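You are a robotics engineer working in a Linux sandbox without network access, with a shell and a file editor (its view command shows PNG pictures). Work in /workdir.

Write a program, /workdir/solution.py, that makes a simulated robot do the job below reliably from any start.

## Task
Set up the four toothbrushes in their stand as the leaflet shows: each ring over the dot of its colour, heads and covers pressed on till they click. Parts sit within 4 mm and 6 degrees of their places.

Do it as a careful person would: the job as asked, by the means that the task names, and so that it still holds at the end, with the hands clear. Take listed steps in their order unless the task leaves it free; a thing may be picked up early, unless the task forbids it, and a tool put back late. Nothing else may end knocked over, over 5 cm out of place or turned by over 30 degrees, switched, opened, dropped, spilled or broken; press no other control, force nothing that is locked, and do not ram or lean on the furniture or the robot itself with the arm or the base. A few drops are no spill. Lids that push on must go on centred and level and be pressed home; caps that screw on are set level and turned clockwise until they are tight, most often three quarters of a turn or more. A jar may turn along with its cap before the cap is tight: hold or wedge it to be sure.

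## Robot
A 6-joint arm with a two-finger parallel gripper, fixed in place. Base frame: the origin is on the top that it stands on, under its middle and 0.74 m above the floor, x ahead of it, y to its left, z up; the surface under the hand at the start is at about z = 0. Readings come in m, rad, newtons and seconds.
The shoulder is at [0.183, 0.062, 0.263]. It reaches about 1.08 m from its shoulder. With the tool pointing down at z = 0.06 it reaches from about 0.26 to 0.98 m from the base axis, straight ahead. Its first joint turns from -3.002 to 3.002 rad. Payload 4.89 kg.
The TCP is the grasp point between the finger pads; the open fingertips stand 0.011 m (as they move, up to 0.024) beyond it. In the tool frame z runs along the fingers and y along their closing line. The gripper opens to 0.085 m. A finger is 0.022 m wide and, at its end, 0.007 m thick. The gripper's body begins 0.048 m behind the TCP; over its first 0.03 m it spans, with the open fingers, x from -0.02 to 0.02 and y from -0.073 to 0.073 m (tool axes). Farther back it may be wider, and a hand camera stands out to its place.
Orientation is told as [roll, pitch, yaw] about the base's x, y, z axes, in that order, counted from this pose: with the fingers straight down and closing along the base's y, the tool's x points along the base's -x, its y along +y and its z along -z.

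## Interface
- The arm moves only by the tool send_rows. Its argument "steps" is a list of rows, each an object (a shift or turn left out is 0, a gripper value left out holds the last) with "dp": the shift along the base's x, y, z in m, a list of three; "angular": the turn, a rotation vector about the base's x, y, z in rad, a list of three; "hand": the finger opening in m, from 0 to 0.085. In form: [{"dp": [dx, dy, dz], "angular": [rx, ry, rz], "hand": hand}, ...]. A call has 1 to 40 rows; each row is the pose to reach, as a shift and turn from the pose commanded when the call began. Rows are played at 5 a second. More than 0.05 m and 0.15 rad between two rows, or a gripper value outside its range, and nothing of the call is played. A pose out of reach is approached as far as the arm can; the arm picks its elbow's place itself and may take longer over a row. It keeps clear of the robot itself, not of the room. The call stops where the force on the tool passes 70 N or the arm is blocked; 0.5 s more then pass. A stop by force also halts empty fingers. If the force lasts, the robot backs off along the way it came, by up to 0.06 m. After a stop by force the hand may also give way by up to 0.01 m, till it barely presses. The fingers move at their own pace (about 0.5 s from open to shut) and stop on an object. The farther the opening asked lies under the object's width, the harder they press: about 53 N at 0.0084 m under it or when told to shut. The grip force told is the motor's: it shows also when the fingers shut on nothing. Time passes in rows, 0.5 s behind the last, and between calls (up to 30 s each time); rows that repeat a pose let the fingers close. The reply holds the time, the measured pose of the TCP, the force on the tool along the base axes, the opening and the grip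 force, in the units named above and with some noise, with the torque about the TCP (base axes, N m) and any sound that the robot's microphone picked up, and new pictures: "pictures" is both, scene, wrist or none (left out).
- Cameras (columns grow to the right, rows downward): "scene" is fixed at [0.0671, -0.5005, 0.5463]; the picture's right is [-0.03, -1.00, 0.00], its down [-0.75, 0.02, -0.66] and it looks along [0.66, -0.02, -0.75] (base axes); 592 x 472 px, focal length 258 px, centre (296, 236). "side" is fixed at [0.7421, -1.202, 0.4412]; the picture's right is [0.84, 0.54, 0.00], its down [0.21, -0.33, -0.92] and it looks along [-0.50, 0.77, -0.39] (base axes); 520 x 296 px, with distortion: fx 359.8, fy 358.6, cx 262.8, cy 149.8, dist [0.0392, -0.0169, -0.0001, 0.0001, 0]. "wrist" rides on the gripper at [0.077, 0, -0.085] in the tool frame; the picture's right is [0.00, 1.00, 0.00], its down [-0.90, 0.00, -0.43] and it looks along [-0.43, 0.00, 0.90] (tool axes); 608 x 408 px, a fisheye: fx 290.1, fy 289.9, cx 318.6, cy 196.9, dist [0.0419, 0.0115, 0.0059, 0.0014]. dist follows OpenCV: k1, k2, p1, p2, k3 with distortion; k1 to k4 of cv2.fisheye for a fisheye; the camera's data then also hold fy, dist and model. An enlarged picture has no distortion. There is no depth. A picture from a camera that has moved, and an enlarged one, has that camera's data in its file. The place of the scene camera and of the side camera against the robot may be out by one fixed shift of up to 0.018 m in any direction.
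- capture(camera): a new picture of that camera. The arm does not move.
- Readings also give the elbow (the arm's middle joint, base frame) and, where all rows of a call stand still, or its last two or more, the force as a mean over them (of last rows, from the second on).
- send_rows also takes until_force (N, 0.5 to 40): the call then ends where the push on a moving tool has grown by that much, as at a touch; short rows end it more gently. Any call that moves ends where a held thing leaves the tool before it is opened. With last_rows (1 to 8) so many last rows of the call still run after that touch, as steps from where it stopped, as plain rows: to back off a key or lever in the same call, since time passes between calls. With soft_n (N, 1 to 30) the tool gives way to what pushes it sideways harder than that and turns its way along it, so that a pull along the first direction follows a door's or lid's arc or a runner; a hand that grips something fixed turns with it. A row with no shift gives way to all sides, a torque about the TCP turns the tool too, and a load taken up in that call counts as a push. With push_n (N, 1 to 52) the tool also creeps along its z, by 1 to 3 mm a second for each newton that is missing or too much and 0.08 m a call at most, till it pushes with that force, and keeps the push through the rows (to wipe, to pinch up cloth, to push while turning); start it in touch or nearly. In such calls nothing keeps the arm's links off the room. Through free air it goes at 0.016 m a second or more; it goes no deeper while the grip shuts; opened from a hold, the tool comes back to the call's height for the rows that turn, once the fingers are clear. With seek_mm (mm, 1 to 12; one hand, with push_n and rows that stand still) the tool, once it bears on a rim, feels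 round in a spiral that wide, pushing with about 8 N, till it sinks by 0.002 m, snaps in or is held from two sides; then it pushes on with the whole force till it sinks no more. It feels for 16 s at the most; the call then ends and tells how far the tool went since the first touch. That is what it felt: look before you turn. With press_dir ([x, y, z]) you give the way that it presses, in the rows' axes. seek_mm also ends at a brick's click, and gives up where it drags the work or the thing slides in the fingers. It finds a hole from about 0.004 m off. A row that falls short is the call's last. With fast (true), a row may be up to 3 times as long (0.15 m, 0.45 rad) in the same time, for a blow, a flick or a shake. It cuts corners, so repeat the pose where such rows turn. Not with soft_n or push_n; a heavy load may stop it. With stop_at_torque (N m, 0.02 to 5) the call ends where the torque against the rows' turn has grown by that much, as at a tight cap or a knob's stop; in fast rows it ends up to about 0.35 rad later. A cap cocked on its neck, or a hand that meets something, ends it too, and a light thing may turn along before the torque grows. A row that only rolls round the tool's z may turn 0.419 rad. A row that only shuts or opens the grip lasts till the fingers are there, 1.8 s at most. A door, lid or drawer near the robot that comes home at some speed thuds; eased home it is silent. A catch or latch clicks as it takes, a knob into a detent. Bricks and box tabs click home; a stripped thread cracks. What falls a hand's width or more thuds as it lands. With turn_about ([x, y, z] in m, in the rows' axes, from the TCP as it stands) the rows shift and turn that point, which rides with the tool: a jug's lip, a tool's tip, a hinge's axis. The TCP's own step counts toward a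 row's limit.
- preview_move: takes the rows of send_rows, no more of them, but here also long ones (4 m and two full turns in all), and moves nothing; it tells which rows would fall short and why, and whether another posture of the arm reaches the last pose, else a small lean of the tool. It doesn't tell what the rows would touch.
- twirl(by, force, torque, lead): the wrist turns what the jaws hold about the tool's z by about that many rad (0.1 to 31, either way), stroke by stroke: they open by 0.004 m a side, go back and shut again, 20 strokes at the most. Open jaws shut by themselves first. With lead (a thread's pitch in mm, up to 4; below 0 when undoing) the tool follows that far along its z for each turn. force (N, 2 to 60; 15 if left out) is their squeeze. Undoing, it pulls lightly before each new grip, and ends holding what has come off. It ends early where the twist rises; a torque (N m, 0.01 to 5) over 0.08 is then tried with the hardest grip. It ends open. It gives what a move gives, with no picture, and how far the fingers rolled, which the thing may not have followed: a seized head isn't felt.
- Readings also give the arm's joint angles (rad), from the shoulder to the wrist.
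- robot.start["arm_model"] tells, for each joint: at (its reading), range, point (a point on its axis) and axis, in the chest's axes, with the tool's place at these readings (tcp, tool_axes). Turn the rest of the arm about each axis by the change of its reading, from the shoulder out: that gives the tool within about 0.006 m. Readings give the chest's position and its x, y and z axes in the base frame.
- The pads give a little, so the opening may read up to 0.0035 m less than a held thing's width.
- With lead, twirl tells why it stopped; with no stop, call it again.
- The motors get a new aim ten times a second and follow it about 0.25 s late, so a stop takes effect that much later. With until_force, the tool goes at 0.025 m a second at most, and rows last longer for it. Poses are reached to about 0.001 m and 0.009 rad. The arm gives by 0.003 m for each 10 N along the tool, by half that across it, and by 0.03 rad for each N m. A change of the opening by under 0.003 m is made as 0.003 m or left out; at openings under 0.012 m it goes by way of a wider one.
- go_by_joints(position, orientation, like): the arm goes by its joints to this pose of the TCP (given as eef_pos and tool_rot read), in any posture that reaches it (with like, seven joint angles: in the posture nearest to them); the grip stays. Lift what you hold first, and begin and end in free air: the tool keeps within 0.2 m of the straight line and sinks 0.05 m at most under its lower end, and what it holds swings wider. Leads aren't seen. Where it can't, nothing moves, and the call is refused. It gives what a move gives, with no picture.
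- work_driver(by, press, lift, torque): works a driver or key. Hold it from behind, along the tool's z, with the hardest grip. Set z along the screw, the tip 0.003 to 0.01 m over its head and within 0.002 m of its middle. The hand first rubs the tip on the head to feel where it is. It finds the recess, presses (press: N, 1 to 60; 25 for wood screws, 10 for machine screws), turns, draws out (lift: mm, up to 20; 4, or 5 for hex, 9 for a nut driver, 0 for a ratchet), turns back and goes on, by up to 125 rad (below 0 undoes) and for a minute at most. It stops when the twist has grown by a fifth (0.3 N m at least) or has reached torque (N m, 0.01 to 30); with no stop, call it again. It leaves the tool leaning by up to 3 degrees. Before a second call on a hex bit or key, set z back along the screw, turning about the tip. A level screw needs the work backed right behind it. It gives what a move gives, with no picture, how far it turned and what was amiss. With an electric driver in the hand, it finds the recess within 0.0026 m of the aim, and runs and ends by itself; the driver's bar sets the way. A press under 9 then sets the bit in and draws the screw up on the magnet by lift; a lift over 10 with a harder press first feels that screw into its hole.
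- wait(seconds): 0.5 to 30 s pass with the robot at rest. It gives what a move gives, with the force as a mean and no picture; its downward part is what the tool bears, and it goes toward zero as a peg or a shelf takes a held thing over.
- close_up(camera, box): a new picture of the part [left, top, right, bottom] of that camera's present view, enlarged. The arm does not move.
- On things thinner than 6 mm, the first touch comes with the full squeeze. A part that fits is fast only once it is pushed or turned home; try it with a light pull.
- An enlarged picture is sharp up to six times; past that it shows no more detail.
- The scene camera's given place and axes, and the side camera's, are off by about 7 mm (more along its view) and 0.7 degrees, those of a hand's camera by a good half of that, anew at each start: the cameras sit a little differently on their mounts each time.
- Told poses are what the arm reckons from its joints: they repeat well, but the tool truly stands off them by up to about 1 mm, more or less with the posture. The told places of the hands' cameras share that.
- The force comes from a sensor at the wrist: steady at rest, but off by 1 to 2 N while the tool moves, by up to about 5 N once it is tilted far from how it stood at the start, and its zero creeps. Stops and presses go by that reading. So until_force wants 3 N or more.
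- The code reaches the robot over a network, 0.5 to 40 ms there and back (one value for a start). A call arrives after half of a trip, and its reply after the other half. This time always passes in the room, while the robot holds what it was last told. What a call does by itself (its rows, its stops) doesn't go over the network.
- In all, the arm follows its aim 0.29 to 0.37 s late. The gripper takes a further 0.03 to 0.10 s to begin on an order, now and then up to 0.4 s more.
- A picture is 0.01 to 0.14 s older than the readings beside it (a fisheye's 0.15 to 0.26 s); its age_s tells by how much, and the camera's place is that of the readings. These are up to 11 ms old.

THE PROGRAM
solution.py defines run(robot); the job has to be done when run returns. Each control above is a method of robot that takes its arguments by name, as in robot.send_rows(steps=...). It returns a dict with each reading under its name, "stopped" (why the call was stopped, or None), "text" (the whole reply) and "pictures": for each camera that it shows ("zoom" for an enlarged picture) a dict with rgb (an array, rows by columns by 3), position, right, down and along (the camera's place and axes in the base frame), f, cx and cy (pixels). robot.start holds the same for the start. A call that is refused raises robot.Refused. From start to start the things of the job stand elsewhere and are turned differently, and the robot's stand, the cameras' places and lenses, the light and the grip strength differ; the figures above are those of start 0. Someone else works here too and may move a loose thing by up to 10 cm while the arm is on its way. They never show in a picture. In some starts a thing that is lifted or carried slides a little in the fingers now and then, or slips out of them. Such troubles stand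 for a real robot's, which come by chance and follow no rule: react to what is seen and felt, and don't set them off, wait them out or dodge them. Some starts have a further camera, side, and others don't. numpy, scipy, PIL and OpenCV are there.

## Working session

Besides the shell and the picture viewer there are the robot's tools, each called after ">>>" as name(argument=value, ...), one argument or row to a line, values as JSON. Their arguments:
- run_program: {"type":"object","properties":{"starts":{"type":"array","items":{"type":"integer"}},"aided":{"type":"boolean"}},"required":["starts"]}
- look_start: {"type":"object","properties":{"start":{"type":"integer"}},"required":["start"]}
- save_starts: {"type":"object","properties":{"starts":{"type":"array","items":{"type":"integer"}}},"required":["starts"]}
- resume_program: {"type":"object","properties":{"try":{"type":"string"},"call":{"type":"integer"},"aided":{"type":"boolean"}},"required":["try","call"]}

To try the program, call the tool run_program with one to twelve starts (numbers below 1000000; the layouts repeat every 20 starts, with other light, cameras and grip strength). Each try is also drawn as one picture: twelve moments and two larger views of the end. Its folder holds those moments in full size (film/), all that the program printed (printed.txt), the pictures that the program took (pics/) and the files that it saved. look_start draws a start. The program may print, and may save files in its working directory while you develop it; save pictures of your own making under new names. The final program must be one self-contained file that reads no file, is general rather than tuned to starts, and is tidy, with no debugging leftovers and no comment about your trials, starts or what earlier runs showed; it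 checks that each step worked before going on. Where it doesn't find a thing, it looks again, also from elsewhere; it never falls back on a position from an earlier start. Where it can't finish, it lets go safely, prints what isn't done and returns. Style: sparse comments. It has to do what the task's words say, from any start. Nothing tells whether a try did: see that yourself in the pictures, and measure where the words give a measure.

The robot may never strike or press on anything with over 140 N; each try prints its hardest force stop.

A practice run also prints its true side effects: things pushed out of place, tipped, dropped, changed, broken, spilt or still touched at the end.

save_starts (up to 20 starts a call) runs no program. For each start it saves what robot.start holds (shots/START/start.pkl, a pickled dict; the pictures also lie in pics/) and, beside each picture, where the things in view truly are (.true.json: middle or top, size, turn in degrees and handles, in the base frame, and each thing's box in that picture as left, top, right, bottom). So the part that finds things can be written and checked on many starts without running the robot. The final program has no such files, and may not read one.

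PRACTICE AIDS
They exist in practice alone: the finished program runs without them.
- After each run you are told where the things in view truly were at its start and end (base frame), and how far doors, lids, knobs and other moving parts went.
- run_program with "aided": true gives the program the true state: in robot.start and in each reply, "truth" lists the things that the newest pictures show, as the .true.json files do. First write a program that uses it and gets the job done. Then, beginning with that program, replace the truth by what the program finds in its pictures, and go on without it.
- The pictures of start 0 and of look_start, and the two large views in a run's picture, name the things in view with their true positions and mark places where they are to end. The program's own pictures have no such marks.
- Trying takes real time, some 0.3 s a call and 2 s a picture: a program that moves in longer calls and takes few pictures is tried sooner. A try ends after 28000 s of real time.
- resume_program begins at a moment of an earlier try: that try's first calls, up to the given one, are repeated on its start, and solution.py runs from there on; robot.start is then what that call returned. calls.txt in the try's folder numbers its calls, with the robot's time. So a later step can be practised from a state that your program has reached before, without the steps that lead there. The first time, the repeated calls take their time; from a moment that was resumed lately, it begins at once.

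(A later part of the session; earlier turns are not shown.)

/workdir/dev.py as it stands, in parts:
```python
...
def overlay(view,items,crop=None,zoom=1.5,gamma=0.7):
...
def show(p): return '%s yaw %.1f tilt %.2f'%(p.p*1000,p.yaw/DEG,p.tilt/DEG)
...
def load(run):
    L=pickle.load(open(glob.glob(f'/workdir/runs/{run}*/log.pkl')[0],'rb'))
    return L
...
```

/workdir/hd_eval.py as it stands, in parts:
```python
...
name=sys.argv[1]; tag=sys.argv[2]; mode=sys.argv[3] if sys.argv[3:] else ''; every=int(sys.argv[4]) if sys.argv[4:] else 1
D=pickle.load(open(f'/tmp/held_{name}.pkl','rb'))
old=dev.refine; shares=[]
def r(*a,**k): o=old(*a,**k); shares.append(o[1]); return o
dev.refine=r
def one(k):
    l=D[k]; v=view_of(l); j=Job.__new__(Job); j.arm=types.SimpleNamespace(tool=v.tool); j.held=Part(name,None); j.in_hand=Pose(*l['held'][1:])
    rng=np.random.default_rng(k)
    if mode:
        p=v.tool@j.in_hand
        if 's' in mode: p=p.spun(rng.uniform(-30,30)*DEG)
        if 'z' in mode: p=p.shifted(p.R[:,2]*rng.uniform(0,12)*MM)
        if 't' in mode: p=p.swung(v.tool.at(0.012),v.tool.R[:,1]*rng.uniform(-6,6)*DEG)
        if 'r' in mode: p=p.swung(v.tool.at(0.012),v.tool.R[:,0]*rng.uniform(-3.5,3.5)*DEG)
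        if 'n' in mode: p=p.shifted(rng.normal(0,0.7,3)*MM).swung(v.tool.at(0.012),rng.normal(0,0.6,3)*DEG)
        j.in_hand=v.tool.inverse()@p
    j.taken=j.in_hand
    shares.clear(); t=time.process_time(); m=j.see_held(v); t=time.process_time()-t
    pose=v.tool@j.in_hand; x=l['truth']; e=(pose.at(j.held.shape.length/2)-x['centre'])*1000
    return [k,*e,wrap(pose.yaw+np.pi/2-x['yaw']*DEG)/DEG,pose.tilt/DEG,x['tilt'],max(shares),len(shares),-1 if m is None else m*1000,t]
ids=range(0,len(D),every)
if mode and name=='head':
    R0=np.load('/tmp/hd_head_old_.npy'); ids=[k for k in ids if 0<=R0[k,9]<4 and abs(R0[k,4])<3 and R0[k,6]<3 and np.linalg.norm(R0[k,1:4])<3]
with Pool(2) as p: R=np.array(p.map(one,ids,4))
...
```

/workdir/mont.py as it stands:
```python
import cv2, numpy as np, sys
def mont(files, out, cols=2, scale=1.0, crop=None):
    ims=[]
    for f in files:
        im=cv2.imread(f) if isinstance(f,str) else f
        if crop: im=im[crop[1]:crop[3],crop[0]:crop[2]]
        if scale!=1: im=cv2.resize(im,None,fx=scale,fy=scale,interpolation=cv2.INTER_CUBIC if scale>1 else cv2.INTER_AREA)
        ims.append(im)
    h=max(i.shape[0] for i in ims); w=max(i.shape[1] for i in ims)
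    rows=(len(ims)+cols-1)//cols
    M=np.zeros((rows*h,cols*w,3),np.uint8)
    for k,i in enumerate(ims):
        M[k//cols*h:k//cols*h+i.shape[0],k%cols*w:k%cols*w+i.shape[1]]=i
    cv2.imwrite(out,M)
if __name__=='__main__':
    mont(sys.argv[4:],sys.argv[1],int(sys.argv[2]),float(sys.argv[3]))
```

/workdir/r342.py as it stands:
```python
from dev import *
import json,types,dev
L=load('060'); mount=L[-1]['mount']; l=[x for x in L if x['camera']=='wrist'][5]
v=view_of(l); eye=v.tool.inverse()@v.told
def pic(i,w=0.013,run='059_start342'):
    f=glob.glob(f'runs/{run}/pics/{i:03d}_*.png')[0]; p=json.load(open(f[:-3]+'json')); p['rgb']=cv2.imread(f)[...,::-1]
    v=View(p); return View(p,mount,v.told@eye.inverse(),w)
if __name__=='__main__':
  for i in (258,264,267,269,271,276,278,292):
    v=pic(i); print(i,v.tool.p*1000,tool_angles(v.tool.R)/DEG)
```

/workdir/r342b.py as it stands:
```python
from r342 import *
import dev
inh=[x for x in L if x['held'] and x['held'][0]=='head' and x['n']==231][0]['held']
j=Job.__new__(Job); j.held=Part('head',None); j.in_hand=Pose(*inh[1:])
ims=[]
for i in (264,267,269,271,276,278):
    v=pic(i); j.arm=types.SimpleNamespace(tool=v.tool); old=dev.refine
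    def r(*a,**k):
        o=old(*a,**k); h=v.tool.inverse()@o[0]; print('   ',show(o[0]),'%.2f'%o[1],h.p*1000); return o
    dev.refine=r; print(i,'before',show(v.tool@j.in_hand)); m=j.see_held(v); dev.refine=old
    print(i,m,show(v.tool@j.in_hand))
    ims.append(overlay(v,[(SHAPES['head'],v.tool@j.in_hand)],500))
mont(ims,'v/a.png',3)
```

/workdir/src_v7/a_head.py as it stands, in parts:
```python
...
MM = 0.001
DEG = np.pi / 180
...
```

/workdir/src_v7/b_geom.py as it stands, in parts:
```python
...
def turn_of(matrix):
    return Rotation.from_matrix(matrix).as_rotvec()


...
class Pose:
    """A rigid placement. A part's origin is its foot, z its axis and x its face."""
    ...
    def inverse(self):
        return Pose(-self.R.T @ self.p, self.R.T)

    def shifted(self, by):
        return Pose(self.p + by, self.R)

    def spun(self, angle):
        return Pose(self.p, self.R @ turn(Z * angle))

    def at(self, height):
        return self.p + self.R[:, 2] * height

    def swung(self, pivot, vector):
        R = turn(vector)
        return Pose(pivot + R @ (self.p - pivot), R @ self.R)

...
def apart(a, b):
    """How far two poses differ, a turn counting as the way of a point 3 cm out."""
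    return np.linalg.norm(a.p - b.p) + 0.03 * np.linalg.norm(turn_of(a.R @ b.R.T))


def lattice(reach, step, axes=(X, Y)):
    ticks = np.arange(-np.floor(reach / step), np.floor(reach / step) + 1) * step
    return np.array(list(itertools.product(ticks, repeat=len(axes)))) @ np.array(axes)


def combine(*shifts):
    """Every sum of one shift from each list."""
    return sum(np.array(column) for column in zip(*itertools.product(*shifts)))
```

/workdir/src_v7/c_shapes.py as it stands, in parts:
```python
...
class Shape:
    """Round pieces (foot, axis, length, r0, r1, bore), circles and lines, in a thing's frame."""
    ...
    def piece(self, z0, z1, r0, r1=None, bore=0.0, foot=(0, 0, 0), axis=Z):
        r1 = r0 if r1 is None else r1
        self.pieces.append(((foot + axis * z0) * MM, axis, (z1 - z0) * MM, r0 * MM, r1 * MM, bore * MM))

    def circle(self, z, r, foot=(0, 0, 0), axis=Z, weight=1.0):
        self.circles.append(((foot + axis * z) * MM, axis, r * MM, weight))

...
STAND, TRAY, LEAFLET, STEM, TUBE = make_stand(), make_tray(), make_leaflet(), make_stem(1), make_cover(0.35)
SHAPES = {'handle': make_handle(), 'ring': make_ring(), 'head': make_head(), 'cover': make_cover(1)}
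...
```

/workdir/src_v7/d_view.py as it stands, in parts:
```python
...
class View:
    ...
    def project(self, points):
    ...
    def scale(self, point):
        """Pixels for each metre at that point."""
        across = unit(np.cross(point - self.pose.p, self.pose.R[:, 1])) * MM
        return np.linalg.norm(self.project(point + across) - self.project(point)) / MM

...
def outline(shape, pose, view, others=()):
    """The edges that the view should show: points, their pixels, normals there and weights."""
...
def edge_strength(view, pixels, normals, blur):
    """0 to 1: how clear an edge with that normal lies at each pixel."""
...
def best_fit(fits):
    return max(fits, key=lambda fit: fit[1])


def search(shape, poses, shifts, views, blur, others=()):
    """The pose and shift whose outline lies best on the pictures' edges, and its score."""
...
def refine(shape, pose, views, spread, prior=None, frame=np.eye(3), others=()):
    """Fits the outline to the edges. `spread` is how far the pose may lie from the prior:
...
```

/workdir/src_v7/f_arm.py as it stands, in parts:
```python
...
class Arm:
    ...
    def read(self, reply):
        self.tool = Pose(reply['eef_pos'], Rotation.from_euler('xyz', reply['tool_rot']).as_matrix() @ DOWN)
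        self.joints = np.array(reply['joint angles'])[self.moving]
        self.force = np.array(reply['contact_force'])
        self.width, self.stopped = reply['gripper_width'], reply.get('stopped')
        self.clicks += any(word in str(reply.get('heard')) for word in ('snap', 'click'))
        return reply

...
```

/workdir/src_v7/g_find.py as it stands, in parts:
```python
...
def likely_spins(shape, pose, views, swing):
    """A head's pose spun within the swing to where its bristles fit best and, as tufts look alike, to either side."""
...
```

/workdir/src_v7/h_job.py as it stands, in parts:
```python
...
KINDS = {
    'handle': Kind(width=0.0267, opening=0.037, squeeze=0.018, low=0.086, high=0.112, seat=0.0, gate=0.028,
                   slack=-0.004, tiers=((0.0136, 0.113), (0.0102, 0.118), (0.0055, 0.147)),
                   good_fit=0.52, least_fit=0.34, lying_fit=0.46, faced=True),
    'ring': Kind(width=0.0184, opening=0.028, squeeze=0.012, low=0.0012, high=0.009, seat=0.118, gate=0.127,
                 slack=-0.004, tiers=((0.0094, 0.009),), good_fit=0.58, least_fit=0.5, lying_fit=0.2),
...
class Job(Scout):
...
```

```bash
cd /workdir && cp -r src src_v7_check && diff -r src src_v7 && rm -r src_v7_check; cat ed.py; cat > /tmp/new_held.py <<'E'
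def make_brush():
    s, disc = Shape(65.5,6.6), np.array([0, 0, 58.6])
    s.piece(-2.7, 1.95, 6.5, foot=disc, axis=X)
    s.circle(-2.7, 6.5, disc, X, weight=1.5)
    s.circle(1.95, 6.5, disc, X, weight=1.5)
    for count, r in ((11, 4.37), (5, 1.82)):
        for a in np.arange(count) * 2 * np.pi / count:
            foot = disc + r * np.array([0, np.cos(a), np.sin(a)])
            s.piece(1.95, 7.9, 1.0, foot=foot, axis=X)
            s.circle(7.9, 1.0, foot, X, weight=0.5)
    return s
BRUSH=make_brush()
PEN=float(os.environ.get('PEN',0.15)); TOP=int(os.environ.get('TOP',4)); GOOD=float(os.environ.get('GOOD',0.56))
def slipped_heads(before, view, frame, pivot):
    shifts = combine(lattice(1.5 * MM, 0.5 * MM, frame.T[1:2]), lattice(3 * MM, 0.6 * MM, frame.T[:1]), lattice(14 * MM, 1 * MM, frame.T[2:]))
    stem, _ = search(STEM, [before.swung(pivot, lean) for lean in combine(lattice(8*DEG,4*DEG,frame.T[1:2]),lattice(4*DEG,2*DEG,frame.T[:1]))], shifts, [view], 0.5*MM)
    shifts = combine(lattice(14*MM,0.5*MM,frame.T[:1]),lattice(3*MM,0.4*MM,frame.T[1:2]))
    tops=[]
    for a in np.arange(-48,49,6)*DEG:
        top,score=search(BRUSH,[stem.spun(a)],shifts,[view],0.3*MM); tops.append((score-PEN*abs(a),top))
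    out=[]
    for _,top in sorted(tops,key=lambda t:-t[0])[:TOP]:
        out.append(Pose(stem.p,top.R).swung(stem.p,np.cross(top.R[:,2],top.p-stem.p)/0.0586))
    return out

def see_held(self, view):
    part, tool = self.held, self.arm.tool
    before = tool @ self.in_hand
    frame = np.array([np.cross(tool.R[:, 1], before.R[:, 2]), tool.R[:, 1], before.R[:, 2]]).T
    spread = (0.002, 0.001, 0.002, 0.01, 0.02, 0.2 if part.kind.faced else 1e-4)
    across = lattice(1.5 * MM, 0.5 * MM, frame.T[1:2])
    pose,_=search(part.shape,[before],combine(across,lattice(2*MM,0.6*MM,frame.T[:1])),[view],0.5*MM)
    fits=[refine(part.shape, spun, [view], spread, frame=frame) for spun in likely_spins(part.shape,pose,[view],12*DEG)]
    if best_fit(fits)[1]<GOOD:
        fits+=[refine(part.shape, spun, [view], spread, frame=frame) for pose in slipped_heads(before,view,frame,tool.at(0.012)) for spun in likely_spins(part.shape,pose,[view],4*DEG)]
    pose, share = max(fits,key=lambda f:f[1]-PEN*abs(turn_of(before.R.T@f[0].R)[2]))
    if share < part.kind.least_fit:
        return None
    self.in_hand = tool.inverse() @ pose
    return apart(pose, before)
Job.see_held=see_held
E
sed -i "s|^old=dev.refine; shares=\[\]|if os.environ.get('NEW'): dev.os=os; exec(open(os.environ['NEW']).read(),vars(dev))\nold=dev.refine; shares=[]|" hd_eval.py
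time NEW=/tmp/new_held.py python3 hd_eval.py head new sztr 7
```

```text
def sub(f,a,b,count=1):
    p='/workdir/src/'+f; s=open(p).read()
    assert s.count(a)>=1,(f,a)
    assert count!=1 or s.count(a)==1,(f,a,s.count(a))
    open(p,'w').write(s.replace(a,b))
def between(f,a,b,new):
    p='/workdir/src/'+f; s=open(p).read()
    i=s.index(a); j=s.index(b,i+1) if b else len(s)
    open(p,'w').write(s[:i]+new+s[j:])
new sztr 123 bad 63 unseen 16 share q [0.33 0.38 0.46 0.51] yaw |.| q [ 1.3  11.31 49.16] time 1.4249876444552847
026_start20 45 [ 0.    4.62 -2.27 -4.9   2.2   3.53  0.    0.51 15.   15.37  1.23]
026_start20 61 [ 7.    3.13 -1.9  -2.8  -1.3   2.03  0.    0.52 15.   18.56  1.39]
026_start21 60 [ 14.     2.57 -10.64   2.08  51.96  18.3    0.     0.53  15.    21.19   1.34]
026_start24 63 [35.    0.48 -1.26  6.35 -9.53  5.8   0.    0.32 15.   -1.    1.28]
026_start25 50 [42.   -4.15  0.05 -3.54 -1.53  4.04  1.    0.55 15.   19.67  1.54]
026_start26 68 [56.   -0.26 -0.49 -0.15 13.12  6.71  1.    0.38 15.   -1.    1.4 ]
026_start27 62 [63.    0.44  0.99 12.47  2.58  3.64  0.    0.39 15.   -1.    1.23]
027_start24 55 [77.   -0.17  0.74  6.62 18.4   3.66  0.    0.35 15.   -1.    1.29]
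027_start30 46 [98.    0.25  0.58 -0.28  2.84  4.27  0.    0.48 15.   25.01  1.14]
027_start31 63 [112.    -1.63   2.71  -3.59   1.97   2.21   0.     0.55  15.    27.45   1.39]
029_start0 326 [119.     4.09  -0.82  -4.72   7.57   3.97   1.     0.44  15.    23.82   1.44]
030_start35 51 [147.    -2.     4.44  -4.55   3.74   4.06   0.     0.48  15.    28.84   1.38]
030_start36 61 [161.    -0.08  -1.73   1.54  -1.68   3.16   0.     0.51  15.     7.47   1.28]
030_start38 56 [175.    -2.08   2.73  -2.55   0.95   1.33   1.     0.58  15.    12.78   1.45]
real	1m30.652s
user	2m55.158s
sys	0m1.685s
```

```bash
cd /workdir && sed -i 's/lattice(3 \* MM, 0.6 \* MM, frame.T\[:1\]), lattice(14 \* MM, 1 \* MM/lattice(0.6 * MM, 0.6 * MM, frame.T[:1]), lattice(14 * MM, 0.7 * MM/' /tmp/new_held.py && time NEW=/tmp/new_held.py python3 hd_eval.py head new sztr 7
cat > hd_show.py <<'E'
import os,sys
from dev import *
import dev,types
name,mode=sys.argv[1:3]; ids=[int(k) for k in sys.argv[3].split(',')]
D=pickle.load(open(f'/tmp/held_{name}.pkl','rb'))
if os.environ.get('NEW'): dev.os=os; exec(open(os.environ['NEW']).read(),vars(dev))
src=open('hd_eval.py').read(); body=src[src.index('def one(k):'):src.index('    j.taken')]
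exec(body+'    return l,v,j\n')
ims=[]; old=dev.refine
for k in ids:
    l,v,j=one(k); fits=[]
    def r(*a,**kk): o=old(*a,**kk); fits.append((a[0],o)); return o
    dev.refine=r; j.see_held(v); dev.refine=old
    good=v.tool@Pose(*l['held'][1:]); print(k,'good',Pose(*l['held'][1:]).p*1000)
    for s,(o,sh) in fits: h=v.tool.inverse()@o; print('    %.2f'%sh,h.p*1000,turn_of(good.R.T@o.R)/DEG)
    im=overlay(v,[(SHAPES[name],best_fit([f for s,f in fits if s is SHAPES[name]])[0])],450); cv2.putText(im,str(k),(3,20),0,0.7,(0,255,0),2); ims.append(im)
mont(ims,'v/a.png',4)
E
```

```text
new sztr 123 bad 35 unseen 12 share q [0.33 0.38 0.48 0.57] yaw |.| q [ 0.73 11.6  46.53] time 1.2761112419105698
026_start26 68 [56.   -0.26 -0.49 -0.15 13.12  6.71  1.    0.36 15.   -1.    1.36]
027_start29 50 [ 91.     1.22  -0.5   10.83 -12.73   4.22   1.     0.36  15.    -1.     1.32]
030_start34 51 [140.    -1.41  -1.38   8.02   9.43   3.18   0.     0.35  15.    -1.     1.4 ]
031_start18 108 [203.    -1.78   1.19   0.75  -1.27   5.13   0.     0.44  15.    14.65   1.22]
031_start2 89 [210.    -1.59  -2.7   -6.73  57.32  14.64   0.     0.47  15.    38.15   1.38]
031_start7 100 [231.    -3.74   0.4   -3.32   0.97   1.82   0.     0.53  15.    17.06   1.1 ]
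032_start13 76 [252.    -0.52   2.34   2.64   2.67   8.88   0.     0.45  15.    12.48   1.13]
033_start15 165 [294.     2.95   3.95  -7.25   7.47   3.42   0.     0.47  15.    16.25   1.26]
033_start4 67 [308.    -0.24  -3.05  -6.74   1.96  12.43   1.     0.41  15.    18.58   1.43]
034_start43 47 [329.     1.11  -2.93  -3.53   2.02   1.2    1.     0.5   15.    15.66   1.07]
034_start44 63 [343.    -1.14  -4.19  -3.2    0.48   1.82   0.     0.49  15.    14.29   0.99]
034_start45 64 [350.    -2.92  -1.54  -1.49   1.01   1.55   0.     0.59  15.    19.26   1.18]
034_start46 55 [357.    -1.63   8.42  -0.35 -46.98  25.91   0.     0.45  15.    24.68   1.34]
034_start47 50 [364.     9.22  -2.02  -1.04 -44.95  23.61   1.     0.43  15.    21.14   1.02]
real	1m21.898s
user	2m37.124s
sys	0m1.597s
```

```bash
cd /workdir && NEW=/tmp/new_held.py python3 hd_show.py head sztr 56,91,140,203,210,231,252,294 | awk '/good/{c=0} {c++; if(c==1||c%3==2)print}'
```

```text
56 good [-0.56 -0.36 33.18]
    0.24 [-0.22 -1.16 33.17] [ 4.6  -3.26 11.24]
    0.29 [ 3.1   0.21 40.  ] [  7.97 -11.76   9.02]
    0.32 [ 2.03 -1.11 40.19] [  8.77 -11.19  15.97]
    0.33 [ 2.31  1.09 41.05] [  6.89 -10.83  -0.52]
    0.33 [ 1.34 -0.7  41.57] [  7.98 -11.54   9.71]
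91 good [ 0.3  0.  33. ]
    0.23 [ 0.24  1.28 22.43] [  2.64  -3.52 -27.4 ]
    0.30 [-0.99  1.25 32.13] [-17.67   3.12 -52.09]
    0.29 [ 0.4   1.26 32.79] [-2.26 -1.52 -4.07]
    0.30 [-0.04  1.31 32.43] [-2.77 -1.01 -3.44]
    0.23 [-1.1   2.03 31.87] [-18.08   1.49 -58.47]
140 good [ 0.15 -0.43 32.15]
    0.21 [ 2.08  1.5  24.39] [ 0.33 -2.94 -3.13]
    0.32 [ 2.42  1.75 38.3 ] [ 5.89 -9.28  2.05]
    0.29 [ 1.9   1.77 38.45] [ 5.67 -9.45  6.76]
    0.35 [ 2.59  1.78 37.97] [ 6.13 -9.12 -1.74]
    0.32 [ 2.24  1.23 37.95] [ 6.22 -8.45 -2.06]
203 good [-0.05 -0.14 32.96]
    0.30 [-0.31 -0.   28.84] [-4.23  2.9  10.3 ]
    0.40 [-5.6   1.14 31.84] [-5.33  2.78 -3.31]
    0.35 [-6.23  1.14 31.64] [-4.76  3.78  3.85]
    0.39 [-5.62  1.21 31.73] [-5.52  2.75 -3.95]
    0.44 [-5.07  0.9  32.01] [-4.65  2.71 -1.92]
210 good [-1.13 -0.45 33.71]
    0.28 [-0.87  0.99 25.71] [ 1.3   0.39 -0.76]
    0.41 [-5.43 -0.64 39.52] [13.97  4.62 54.34]
    0.45 [-5.    0.03 38.61] [20.94  7.6  54.4 ]
    0.37 [-4.86 -0.   38.54] [13.54  7.15 62.39]
    0.34 [-5.15 -0.61 39.04] [14.15  5.57 46.11]
231 good [ 0.41  0.   32.8 ]
    0.27 [ 1.    1.26 22.54] [-3.53  2.84 -0.99]
    0.50 [-1.48 -0.12 36.03] [ 1.39 -1.44 -0.16]
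    0.50 [-1.39 -0.14 35.95] [ 1.91 -1.83  0.33]
    0.44 [-2.44  0.11 36.04] [-17.01   7.06 -44.63]
    0.51 [-1.5  -0.13 36.04] [ 1.41 -1.44 -0.23]
252 good [ 5.78 -0.15 32.55]
    0.37 [10.36 -0.83 25.53] [ 4.08  0.59 -1.  ]
    0.39 [ 2.96 -1.39 30.23] [-9.13  0.85  0.54]
    0.39 [ 5.8  -1.83 29.36] [-5.13  1.46 -0.26]
    0.32 [ 3.09 -1.99 30.19] [-16.92   0.92  -3.8 ]
    0.43 [ 3.14 -2.28 30.12] [-7.38  2.08  3.18]
294 good [-2.13  0.   34.91]
    0.38 [ 1.74  0.07 29.16] [-1.58 -1.4  -1.18]
    0.42 [-6.15 -0.18 42.  ] [-1.22 -3.98  9.02]
    0.45 [-6.19 -0.22 42.01] [-0.94 -3.66 13.55]
    0.47 [-6.43 -0.08 42.43] [-1.01 -3.5  -7.27]
    0.47 [-6.27 -0.26 42.11] [-0.88 -3.71 13.51]
```

View /workdir/v/a.png

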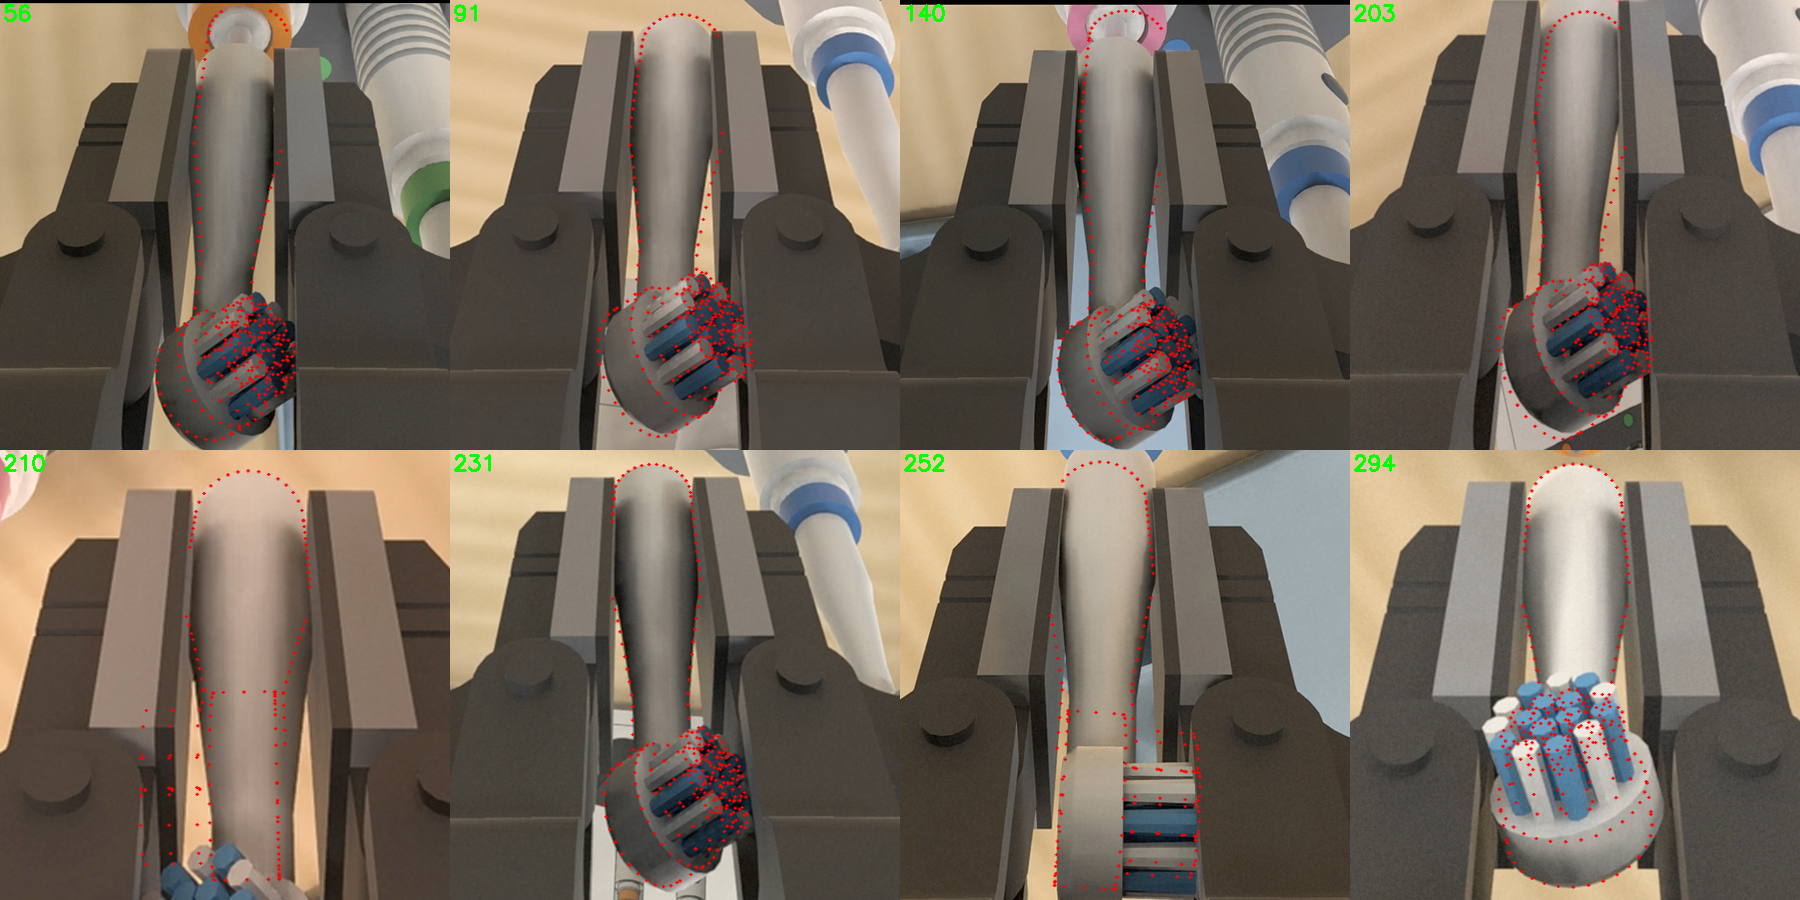

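```bash
cd /workdir && cat > /tmp/new_held.py <<'E'
PEN=float(os.environ.get('PEN',0.15)); TOP=int(os.environ.get('TOP',3)); GOOD=float(os.environ.get('GOOD',0.56)); BLUR=float(os.environ.get('BLUR',0.4))
def search_swung(shape, pose, slides, pivot, turns, view):
    points, _, normals, weights = outline(shape, pose, view)
    moved = (points + slides[:, None] - pivot) @ Rotation.from_rotvec(-turns).as_matrix()[:, None] + pivot
    clarity, _ = edge_strength(view, view.project(moved), normals, max(1.0, BLUR * MM * view.scale(pivot)))
    scores = clarity @ weights / max(weights.sum(), 1)
    i, k = np.unravel_index(scores.argmax(), scores.shape)
    return pose.shifted(slides[k]).swung(pivot, turns[i]), scores[i, k]

def see_held(self, view):
    part, tool = self.held, self.arm.tool
    before = tool @ self.in_hand
    frame = np.array([np.cross(tool.R[:, 1], before.R[:, 2]), tool.R[:, 1], before.R[:, 2]]).T
    spread = (0.002, 0.001, 0.002, 0.01, 0.02, 0.2 if part.kind.faced else 1e-4)
    across = lattice(1.5 * MM, 0.5 * MM, frame.T[1:2])
    pose,_=search(part.shape,[before],combine(across,lattice(2*MM,0.6*MM,frame.T[:1])),[view],0.5*MM)
    fits=[refine(part.shape, spun, [view], spread, frame=frame) for spun in likely_spins(part.shape,pose,[view],12*DEG)]
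    if best_fit(fits)[1]<GOOD:
        slides=np.arange(-15,6,1.2)[:,None]*MM*frame[:,2]
        turns=combine(lattice(12*DEG,DEG,frame.T[1:2]),lattice(4*DEG,0.8*DEG,frame.T[:1]))
        found=[(search_swung(part.shape,before.spun(a),slides,tool.at(0.012),turns,view),a) for a in np.arange(-42,43,6)*DEG]
        found=[f[0][0] for f in sorted(found,key=lambda f:PEN*abs(f[1])-f[0][1])[:TOP]]
        fits+=[refine(part.shape, spun, [view], spread, frame=frame) for pose in found for spun in likely_spins(part.shape,pose,[view],4*DEG)]
    pose, share = max(fits,key=lambda f:f[1]-PEN*abs(turn_of(before.R.T@f[0].R)[2]))
    if share < part.kind.least_fit:
        return None
    self.in_hand = tool.inverse() @ pose
    return apart(pose, before)
Job.see_held=see_held
E
time NEW=/tmp/new_held.py python3 hd_eval.py head new sztr 7
```

```text
new sztr 123 bad 15 unseen 4 share q [0.4  0.46 0.6  0.65] yaw |.| q [ 0.42 19.79 41.9 ] time 2.526145490260162
026_start26 68 [56.   -0.26 -0.49 -0.15 13.12  6.71  1.    0.39 12.   -1.    2.72]
027_start29 50 [ 91.    -1.24  -0.77  -4.15 -36.47   6.93   1.     0.56  12.    28.97   2.55]
027_start31 63 [112.     1.35   0.16  -4.74 -41.33   6.4    0.     0.46  12.    26.12   1.99]
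029_start7 240 [133.     1.08   0.19   6.59  29.33   2.23   0.     0.34  12.    -1.     2.6 ]
032_start3 76 [273.    -0.26   0.45  -3.73 -34.95   5.91   1.     0.5   12.    23.07   1.99]
034_start47 50 [364.     1.41   0.75  -2.16 -39.99   6.11   1.     0.56  12.    17.95   2.44]
042_start54 69 [441.    -0.59  -0.29   6.75 -17.52   3.22   0.     0.46  12.    -1.     2.11]
042_start59 64 [483.    -1.03  -0.7   -4.96 -51.53   6.62   0.     0.43  12.    24.48   2.41]
044_start208 59 [504.    -0.68   0.49  -8.52 -32.84  11.15   1.     0.44  12.    16.43   2.33]
044_start213 49 [518.     1.77  -0.33  -1.69 -35.21   6.32   0.     0.46  12.    23.63   2.2 ]
044_start214 63 [532.    -1.11  -0.69 -12.56 -42.06  13.09   1.     0.48  12.    26.09   2.37]
053_start0 143 [623.    -1.23   1.24  -2.36 -38.94   6.13   0.     0.44  12.    22.67   1.56]
055_start4 53 [756.    -0.33   0.06  -4.13 -20.36   5.35   0.     0.47  12.    12.13   3.32]
056_start18 164 [791.     1.     0.54   3.83  25.06   3.96   0.     0.42  12.    -1.     3.09]
real	2m42.027s
user	4m52.561s
sys	0m19.885s
```

```bash
cd /workdir && python3 - <<'E'
s=open('/tmp/new_held.py').read()
s=s.replace("scores = clarity @ weights / max(weights.sum(), 1)","scores = (clarity - float(os.environ.get('C',0.35))) @ weights").replace("PEN*abs(f[1])-f[0][1]","-f[0][1]")
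open('/tmp/new_held.py','w').write(s)
E
time TOP=2 NEW=/tmp/new_held.py python3 hd_eval.py head new sztr 7
```

```text
new sztr 123 bad 8 unseen 3 share q [0.38 0.47 0.6  0.64] yaw |.| q [ 0.39  1.08 44.72] time 2.3905410767560986
026_start20 61 [ 7.    1.33 -1.99 11.01  7.17  3.51  0.    0.37  9.   -1.    2.31]
026_start26 68 [56.   -0.26 -0.49 -0.15 13.12  6.71  1.    0.29  9.   -1.    2.27]
027_start29 50 [ 91.    -1.03  -0.66  -4.53 -48.46   6.95   1.     0.56   9.    35.3    2.51]
032_start3 76 [273.    -1.19   0.21  -5.47 -37.68   8.5    1.     0.46   9.    26.83   1.95]
042_start52 55 [420.     1.25  -1.88  10.74  16.92   5.49   1.     0.4    9.    -1.     2.58]
042_start62 55 [497.     0.28  -0.59  -5.45 -38.34   6.95   0.     0.49   9.    33.5    2.32]
046_start255 59 [602.    -1.36   0.25  -4.13 -46.37   8.15   0.     0.43   9.    32.91   2.29]
057_start1 62 [819.    -0.55   0.67  -2.64 -38.88   4.63   0.     0.46   9.    24.18   2.28]
real	2m32.111s
user	4m35.343s
sys	0m20.256s
```

```bash
cd /workdir && TOP=2 NEW=/tmp/new_held.py python3 hd_show.py head sztr 7,56,91,273,420,497,602,819 | awk '/good/{c=0} {c++; if(c==1||c%3==2)print}'
```

```text
7 good [-0.    0.23 33.68]
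    0.28 [ 1.7   0.05 23.02] [ 0.7  -3.62  5.84]
    0.32 [-2.53  0.3  37.39] [-2.93  6.07 43.12]
    0.37 [-2.64  0.17 37.48] [-3.04  5.84 41.31]
56 good [-0.56 -0.36 33.18]
    0.24 [-0.22 -1.16 33.17] [ 4.6  -3.26 11.24]
    0.26 [-1.36 -1.21 47.83] [-0.14  2.5  30.82]
    0.26 [ 0.06 -0.58 44.4 ] [ 1.27 -0.61 45.13]
91 good [ 0.3  0.  33. ]
    0.23 [ 0.24  1.28 22.43] [  2.64  -3.52 -27.4 ]
    0.54 [-2.95 -0.55 37.1 ] [ -6.67   3.   -48.39]
    0.56 [-3.03 -0.53 37.24] [ -6.67   2.93 -48.71]
273 good [-0.3   0.19 32.79]
    0.37 [ 0.64  0.54 23.23] [  3.14   1.01 -10.57]
    0.46 [-3.56  0.16 37.81] [ -7.8    2.5  -44.45]
    0.46 [-3.87  0.18 38.35] [ -7.56   2.32 -44.7 ]
420 good [ 0.49  0.   32.9 ]
    0.21 [ 2.46 -3.28 21.75] [ 3.45 -4.66  8.63]
    0.37 [-1.74  0.15 36.61] [-3.35  4.33 35.75]
    0.37 [-1.51  0.17 36.23] [-3.08  4.57 44.5 ]
497 good [-0.1  0.  32.2]
    0.23 [ 1.    0.84 24.93] [  2.98  -1.97 -16.13]
    0.48 [-3.6  -0.39 37.72] [ -6.57   3.83 -44.53]
    0.46 [-3.87 -0.26 38.13] [ -6.32   3.39 -39.81]
602 good [ 0.23  0.06 32.81]
    0.19 [ 1.14 -1.04 21.86] [-2.68 -2.9   1.21]
    0.43 [-2.83  0.52 36.43] [  2.54   7.99 -46.47]
    0.43 [-2.91  0.41 36.57] [  2.69   7.89 -45.87]
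819 good [-0.61  0.14 33.22]
    0.24 [ 1.48 -3.28 25.12] [  0.91   2.07 -24.03]
    0.41 [-2.31  0.21 35.5 ] [ -4.22   1.52 -43.35]
    0.33 [ 3.36  0.74 37.86] [ 6.3  -7.43  0.53]
```

View /workdir/v/a.png

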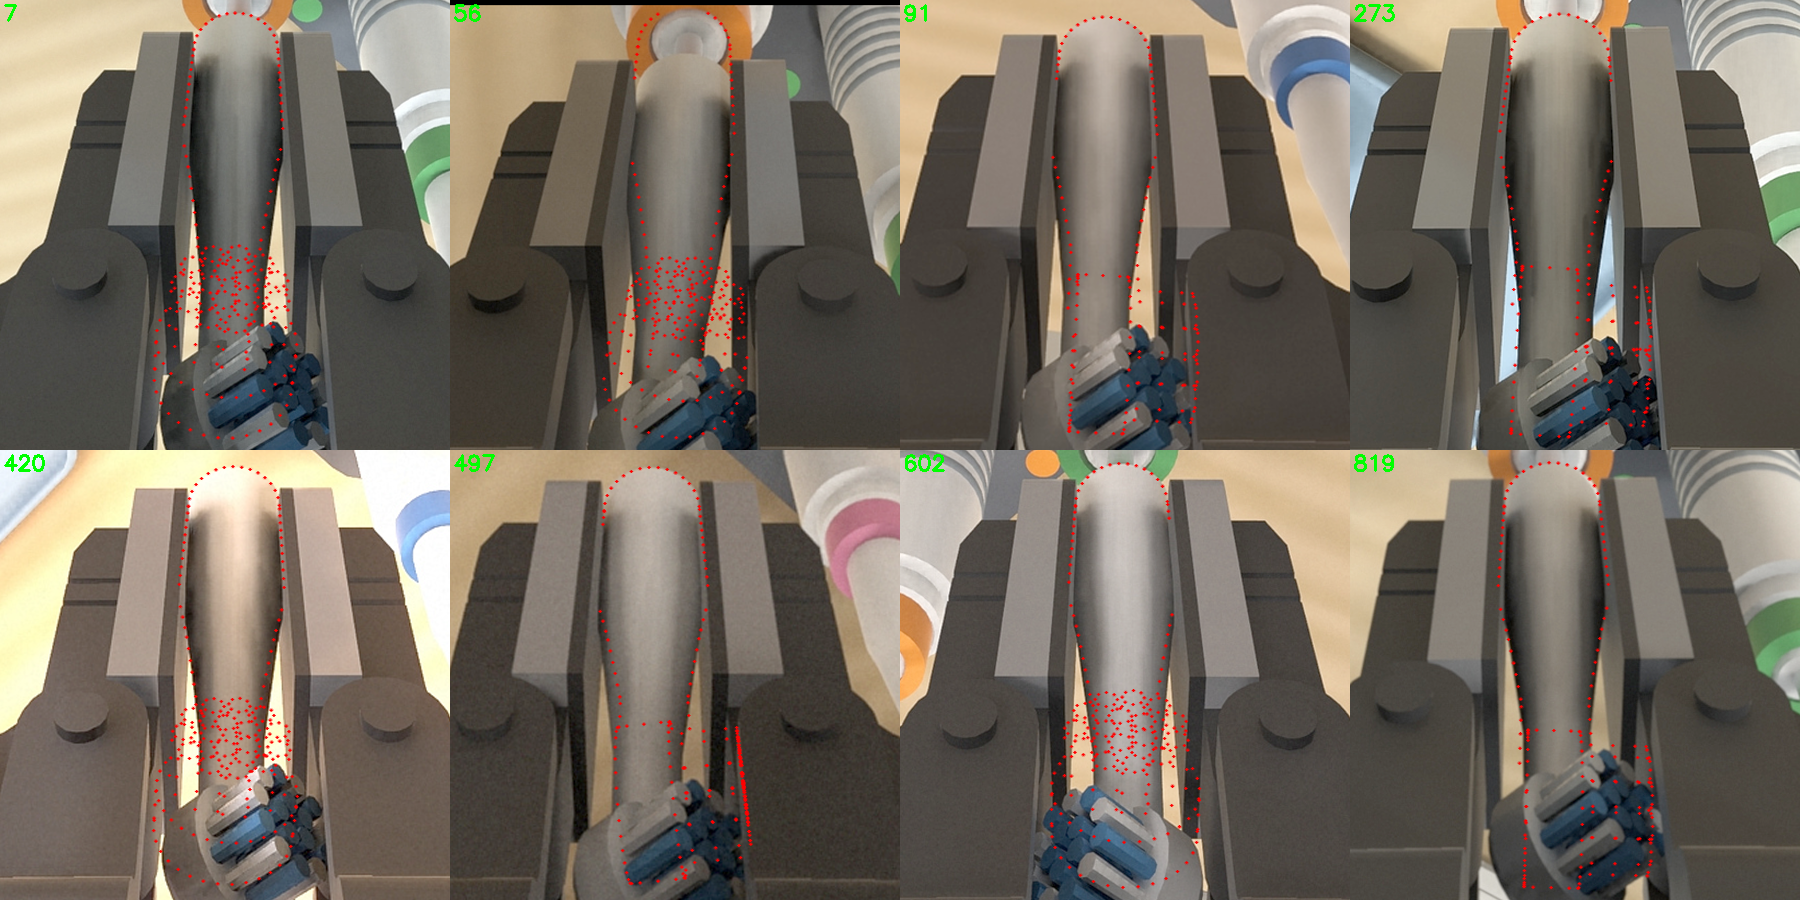

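```bash
cd /workdir && python3 - <<'E'
s=open('/tmp/new_held.py').read()
s=s.replace("slides=np.arange(-15,6,1.2)[:,None]*MM*frame[:,2]","slides=lattice(10*MM,1.2*MM,frame.T[2:])").replace("before.spun(a),slides","before.shifted(-5*MM*frame[:,2]).spun(a),slides").replace("'TOP',3","'TOP',2")
open('/tmp/new_held.py','w').write(s)
s=open('r342b.py').read().replace("import dev\n","import dev,os\ndev.os=os; exec(open('/tmp/new_held.py').read(),vars(dev))\n").replace("print('   ',show(o[0]),'%.2f'%o[1],h.p*1000)","sh.append(round(float(o[1]),2))").replace("dev.refine=r;","sh=[]; dev.refine=r;").replace("print(i,m,show(v.tool@j.in_hand))","print(i,m,show(v.tool@j.in_hand),j.in_hand.p*1000,sh)")
open('r342g.py','w').write(s)
E
python3 r342g.py; time NEW=/tmp/new_held.py python3 hd_eval.py head new sztr 7; time NEW=/tmp/new_held.py python3 hd_eval.py head new
```

```text
264 before [ 297.01 -577.24  182.79] yaw -93.8 tilt 0.87
264 0.012200747878133003 [ 297.   -578.56  173.43] yaw -98.3 tilt 3.58 [ 0.74  0.75 41.98] [0.27, 0.24, 0.27, 0.32, 0.38, 0.34, 0.47, 0.44, 0.48]
267 before [ 294.28 -575.64  182.63] yaw -59.8 tilt 1.89
267 0.0032217084715740925 [ 294.01 -575.63  182.25] yaw -65.0 tilt 2.69 [ 0.49  0.79 42.37] [0.39, 0.43, 0.42, 0.56, 0.57, 0.42, 0.44, 0.44, 0.44]
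269 before [ 289.93 -575.24  185.71] yaw -65.5 tilt 4.33
269 0.0006769003478632263 [ 289.61 -575.31  185.34] yaw -65.7 tilt 4.29 [ 0.23  0.92 42.77] [0.53, 0.52, 0.41, 0.36, 0.36, 0.39, 0.53, 0.54, 0.52]
271 before [ 293.62 -576.73  169.52] yaw -64.2 tilt 3.98
271 0.00024220954126507937 [ 293.53 -576.7   169.36] yaw -64.2 tilt 3.88 [ 0.16  0.9  42.93] [0.55, 0.55, 0.43, 0.36, 0.33, 0.34, 0.54, 0.55, 0.56]
276 before [ 290.33 -575.1   176.35] yaw -65.2 tilt 4.19
276 0.00027280354517790543 [ 290.46 -575.09  176.54] yaw -65.2 tilt 4.24 [ 0.27  0.86 42.73] [0.55, 0.56, 0.56, 0.55, 0.55, 0.56, 0.44, 0.56, 0.43]
278 before [ 292.05 -575.62  181.81] yaw -65.2 tilt 2.97
278 0.0002925913142697455 [ 292.18 -575.61  182.01] yaw -65.2 tilt 2.94 [ 0.39  0.83 42.52] [0.56, 0.56, 0.56]
new sztr 123 bad 2 unseen 0 share q [0.53 0.55 0.62 0.65] yaw |.| q [ 0.33  0.84 31.1 ] time 2.1777230950813014
027_start29 50 [ 91.    -1.57  -1.03  -3.24 -39.4    6.62   1.     0.56   9.    29.33   2.23]
034_start43 47 [329.    -0.44   0.12  -7.01 -44.97   9.08   1.     0.45   9.    28.19   1.65]
new  877 bad 22 unseen 0 share q [0.47 0.56 0.61 0.64] yaw |.| q [ 0.34  0.8  54.06] time 0.43600748074914486
031_start18 128 [ 204.     -1.2    -1.76   -1.05 -179.15    0.49    1.      0.58    3.      6.5     0.32]
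031_start4 135 [ 222.      0.62   -0.27   -0.55 -179.56    1.21    1.      0.54    9.      4.9     1.72]
031_start4 161 [225.    -0.38  -1.61   0.81  10.4    0.56   1.     0.74   3.     2.56   0.34]
053_start10 79 [ 629.     -1.49    0.31   -0.75 -178.63    0.33    0.      0.52    9.      2.37    1.66]
053_start10 111 [634.     1.07   2.57   3.37  -6.57   5.67   5.     0.43   9.    23.24   1.24]
053_start16 88 [646.    -1.16   3.19  -3.47  -2.36  11.04  12.     0.47   9.    21.56   1.77]
053_start16 89 [647.    -3.6    7.22   3.01 -28.92   0.42  19.     0.44   9.     1.09   1.7 ]
053_start16 90 [648.    -3.54   6.81   3.28 -28.79   0.36  19.     0.44   9.     0.26   1.84]
053_start16 91 [649.    -4.5    8.71   1.09 -31.49   0.37  20.     0.44   9.     2.04   1.84]
053_start16 92 [650.    -5.09   9.44   3.49 -31.45   0.23  23.     0.46   9.     0.32   1.75]
053_start16 96 [651.     5.69   0.25  -3.6  -30.3    8.02  12.     0.47   9.     9.86   1.83]
054_start10 92 [682.    -1.63   0.31  -0.58 178.86   0.95   0.     0.55   9.     4.87   1.74]
054_start13 80 [691.    -0.04  -0.96  -0.26  -7.37   0.34   0.     0.53   9.     2.6    1.61]
055_start19 66 [ 729.      0.58    2.34    0.31 -179.84    0.45    1.      0.59    3.      2.51    0.33]
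real	2m18.695s
user	4m13.557s
sys	0m15.876s

real	3m17.740s
user	6m17.252s
sys	0m10.522s
```

```bash
cd /workdir && python3 - <<'E'
s=open('/workdir/hd_eval.py').read()
s=s.replace("""if mode and name=='head':
    R0=np.load('/tmp/hd_head_old_.npy'); ids=[k for k in ids if 0<=R0[k,9]<4 and abs(R0[k,4])<3 and""","""if mode:
    R0=np.load(f'/tmp/hd_{name}_old_.npy'); ids=[k for k in ids if 0<=R0[k,9]<4 and (abs(R0[k,4])<3 or not KINDS[name].faced) and""").replace("rng.uniform(0,12)*MM","rng.uniform(0,5 if name=='ring' else 12)*MM")
open('/workdir/hd_eval.py','w').write(s)
E
for n in ring cover handle; do echo == $n; python3 hd_eval.py $n old; python3 hd_eval.py $n old z 4;  python3 hd_eval.py $n old zt 4; done 2>&1 | cut -c1-150
```

```text
== ring
old  489 bad 8 unseen 0 share q [0.62 0.65 0.71 0.75] yaw |.| q [ 17.8  128.64 172.53] time 0.13600222704089965
029_start0 300 [ 58.     0.1    0.89   0.75  91.74   0.7  180.     0.69   1.     1.82   0.15]
053_start2 54 [389.     3.72   2.24  -2.66  -0.06   0.05 179.     0.63   2.     4.8    0.18]
053_start2 57 [390.    -0.01  -0.11  -0.08  -1.11   0.69 180.     0.63   1.     0.92   0.15]
054_start0 51 [395.     0.54   1.57   0.18 163.57   0.62 180.     0.62   1.     1.43   0.14]
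054_start16 51 [ 407.     -1.03   -0.15    0.28 -128.46    0.57  180.      0.54    8.      1.07    0.29]
055_start18 153 [ 416.      0.09   -0.46   -0.01 -133.19    0.63  180.      0.63    1.      1.03    0.14]
056_start18 120 [446.     0.44   0.49  -0.95 -72.86   0.75 179.     0.81   1.     1.23   0.13]
056_start18 122 [447.     0.25  -0.7   -0.26 -73.41   0.83 180.     0.6    1.     0.7    0.13]
old z 120 bad 1 unseen 0 share q [0.59 0.63 0.71 0.76] yaw |.| q [ 38.62 147.85 175.15] time 0.13239058937499998
050_start1 243 [316.    -2.08   0.8   -3.64  84.16   0.89   0.     0.63   2.     9.97   0.16]
old zt 120 bad 35 unseen 0 share q [0.58 0.59 0.65 0.71] yaw |.| q [ 38.63 147.87 175.14] time 0.1497916323916667
026_start22 34 [  8.    -0.5   -0.35  -0.15 -28.86   4.76   1.     0.65   2.     2.56   0.15]
026_start23 32 [ 12.     0.57   0.53   1.11 -66.37   4.63   0.     0.65   1.     0.96   0.13]
026_start27 31 [ 28.     0.06  -0.14   0.44 137.63   3.59   0.     0.63   2.     4.39   0.16]
027_start29 29 [ 44.    -1.18  -0.25  -0.75 128.59   3.26   0.     0.62   1.     1.65   0.14]
029_start0 281 [ 56.    -0.65   0.5   -0.73 -20.31   5.08   0.     0.62   2.     3.7    0.16]
029_start2 33 [60.   -0.03 -0.64  0.16 -0.16  5.1   0.    0.63  1.    2.05  0.13]
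029_start4 126 [ 72.     0.7    2.13  -3.63 -17.86   3.66   1.     0.78   2.     9.19   0.16]
030_start34 29 [  80.      0.83   -0.23    1.53 -147.86    5.09    0.      0.58    1.      2.4     0.13]
030_start35 30 [84.   -0.34 -0.26  0.59 38.76  3.65  0.    0.61  2.    4.38  0.15]
030_start37 29 [92.   -2.7  -0.08 -3.87 81.39  3.91  0.    0.69  2.    8.12  0.17]
031_start2 29 [116.     0.17  -0.47   0.47 -28.81   3.22   0.     0.62   1.     1.77   0.12]
031_start4 45 [120.     0.05   0.47   1.14  20.04   4.62   0.     0.65   1.     3.58   0.15]
032_start13 50 [136.    -0.84   0.32  -0.79  -0.48   4.45   0.     0.66   1.     2.03   0.12]
032_start3 37 [144.     1.13   0.18  -0.62  -6.87   4.57   1.     0.61   2.     5.42   0.14]
== cover
old  326 bad 0 unseen 0 share q [0.32 0.35 0.41 0.45] yaw |.| q [  0.5    3.99 111.28] time 0.1500053330736196
old z 81 bad 1 unseen 0 share q [0.31 0.33 0.41 0.44] yaw |.| q [  0.63   2.86 123.28] time 0.18558923432098767
054_start16 111 [260.    -3.36   0.88   1.15  -2.48   0.82   0.     0.29   8.    10.56   0.32]
old zt 81 bad 7 unseen 1 share q [0.26 0.3  0.33 0.37] yaw |.| q [  0.63   2.86 123.28] time 0.28007398464197536
026_start24 87 [12.    2.6   0.05  3.38  1.17  0.76  0.    0.34  8.    7.86  0.34]
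027_start24 69 [28.    3.4  -0.08  1.54  0.5   1.52  0.    0.32  8.   10.5   0.31]
034_start40 74 [116.    -2.09   1.38   2.88  -1.5    4.48   0.     0.26   8.    -1.     0.35]
034_start48 72 [136.     3.41  -0.48   1.85   0.56   1.86   0.     0.34   8.    14.07   0.33]
042_start54 77 [160.     2.79  -1.3    2.03   0.57   1.2    0.     0.32   8.     5.42   0.35]
055_start2 124 [276.    -0.78   0.63  12.38 -72.05   5.08   0.     0.31   8.     1.24   0.34]
055_start3 99 [280.    -1.08   2.37   3.58   0.37   4.41   0.     0.32   8.    13.07   0.32]
== handle
old  1057 bad 22 unseen 0 share q [0.54 0.58 0.63 0.67] yaw |.| q [ 0.67  1.51 61.94] time 0.12196261266035935
029_start11 62 [133.    -0.19  -0.64   0.57  56.8    0.36   0.     0.64   1.     0.71   0.11]
050_start1 25 [671.    -0.45  -0.11  -1.69  79.16   0.86   1.     0.67   1.     1.85   0.16]
050_start1 71 [674.     1.03  -0.06  -1.66  42.71   0.74   0.     0.64   2.     1.6    0.16]
050_start10 73 [685.     0.98  -0.27  -3.26 143.73   3.27   0.     0.56   4.     7.42   0.22]
050_start3 98 [ 715.     -1.57   -0.4    -1.11 -108.12    0.43    0.      0.59    1.      1.6     0.12]
050_start4 25 [718.     1.66   1.92  -0.17  55.9    0.36   0.     0.59   1.     2.66   0.11]
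050_start4 60 [724.     0.06   0.03  -0.59  46.09   0.26   0.     0.72   1.     1.14   0.14]
050_start4 97 [727.    -0.02  -0.51  -1.09  33.83   0.27   0.     0.69   1.     0.67   0.12]
050_start5 25 [730.    -0.74   0.91  -0.33  78.52   0.58   1.     0.7    1.     2.05   0.15]
050_start5 55 [ 733.     -1.75    1.13   -0.01 -101.75    0.46    0.      0.66    1.      0.76    0.11]
050_start6 67 [739.    -1.72   0.45   0.02  -8.39   0.6    0.     0.58   1.     0.97   0.11]
050_start8 25 [745.    -3.01  -0.03   2.39  -9.83   3.03   1.     0.48   8.     2.44   0.31]
050_start8 61 [748.     0.2    0.08  -0.65 -57.11   0.31   0.     0.67   1.     1.6    0.14]
050_start9 130 [754.    -0.61  -0.69   0.21 -32.74   0.51   1.     0.65   1.     1.32   0.11]
old z 256 bad 0 unseen 0 share q [0.54 0.58 0.63 0.67] yaw |.| q [0.66 1.33 1.87] time 0.16992948950781242
old zt 256 bad 7 unseen 1 share q [0.39 0.47 0.55 0.61] yaw |.| q [0.62 1.51 2.15] time 0.23734312037109373
026_start23 17 [28.   -2.25  2.4  -2.05 -2.25  4.78  0.    0.54  2.   13.52  0.18]
034_start42 21 [360.    -0.56  -1.97  -3.17   0.27   4.57   0.     0.53   2.    14.87   0.18]
052_start12 54 [764.    -0.86   1.15  -2.55  -1.89   3.31   0.     0.51   8.    14.36   0.4 ]
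052_start14 43 [768.    -2.67  -1.02   1.89  -0.02   3.81   0.     0.5    8.    18.12   0.41]
053_start13 38 [832.    -4.42  -1.15   0.04   1.52   4.66   0.     0.46   8.    12.08   0.52]
054_start10 26 [872.    -0.45   0.1   11.44   1.03   6.54   1.     0.33   8.    -1.     0.45]
057_start14 26 [1008.     -0.84    1.45   -1.76   -0.05    3.94    0.      0.55    2.      4.39    0.19]
```

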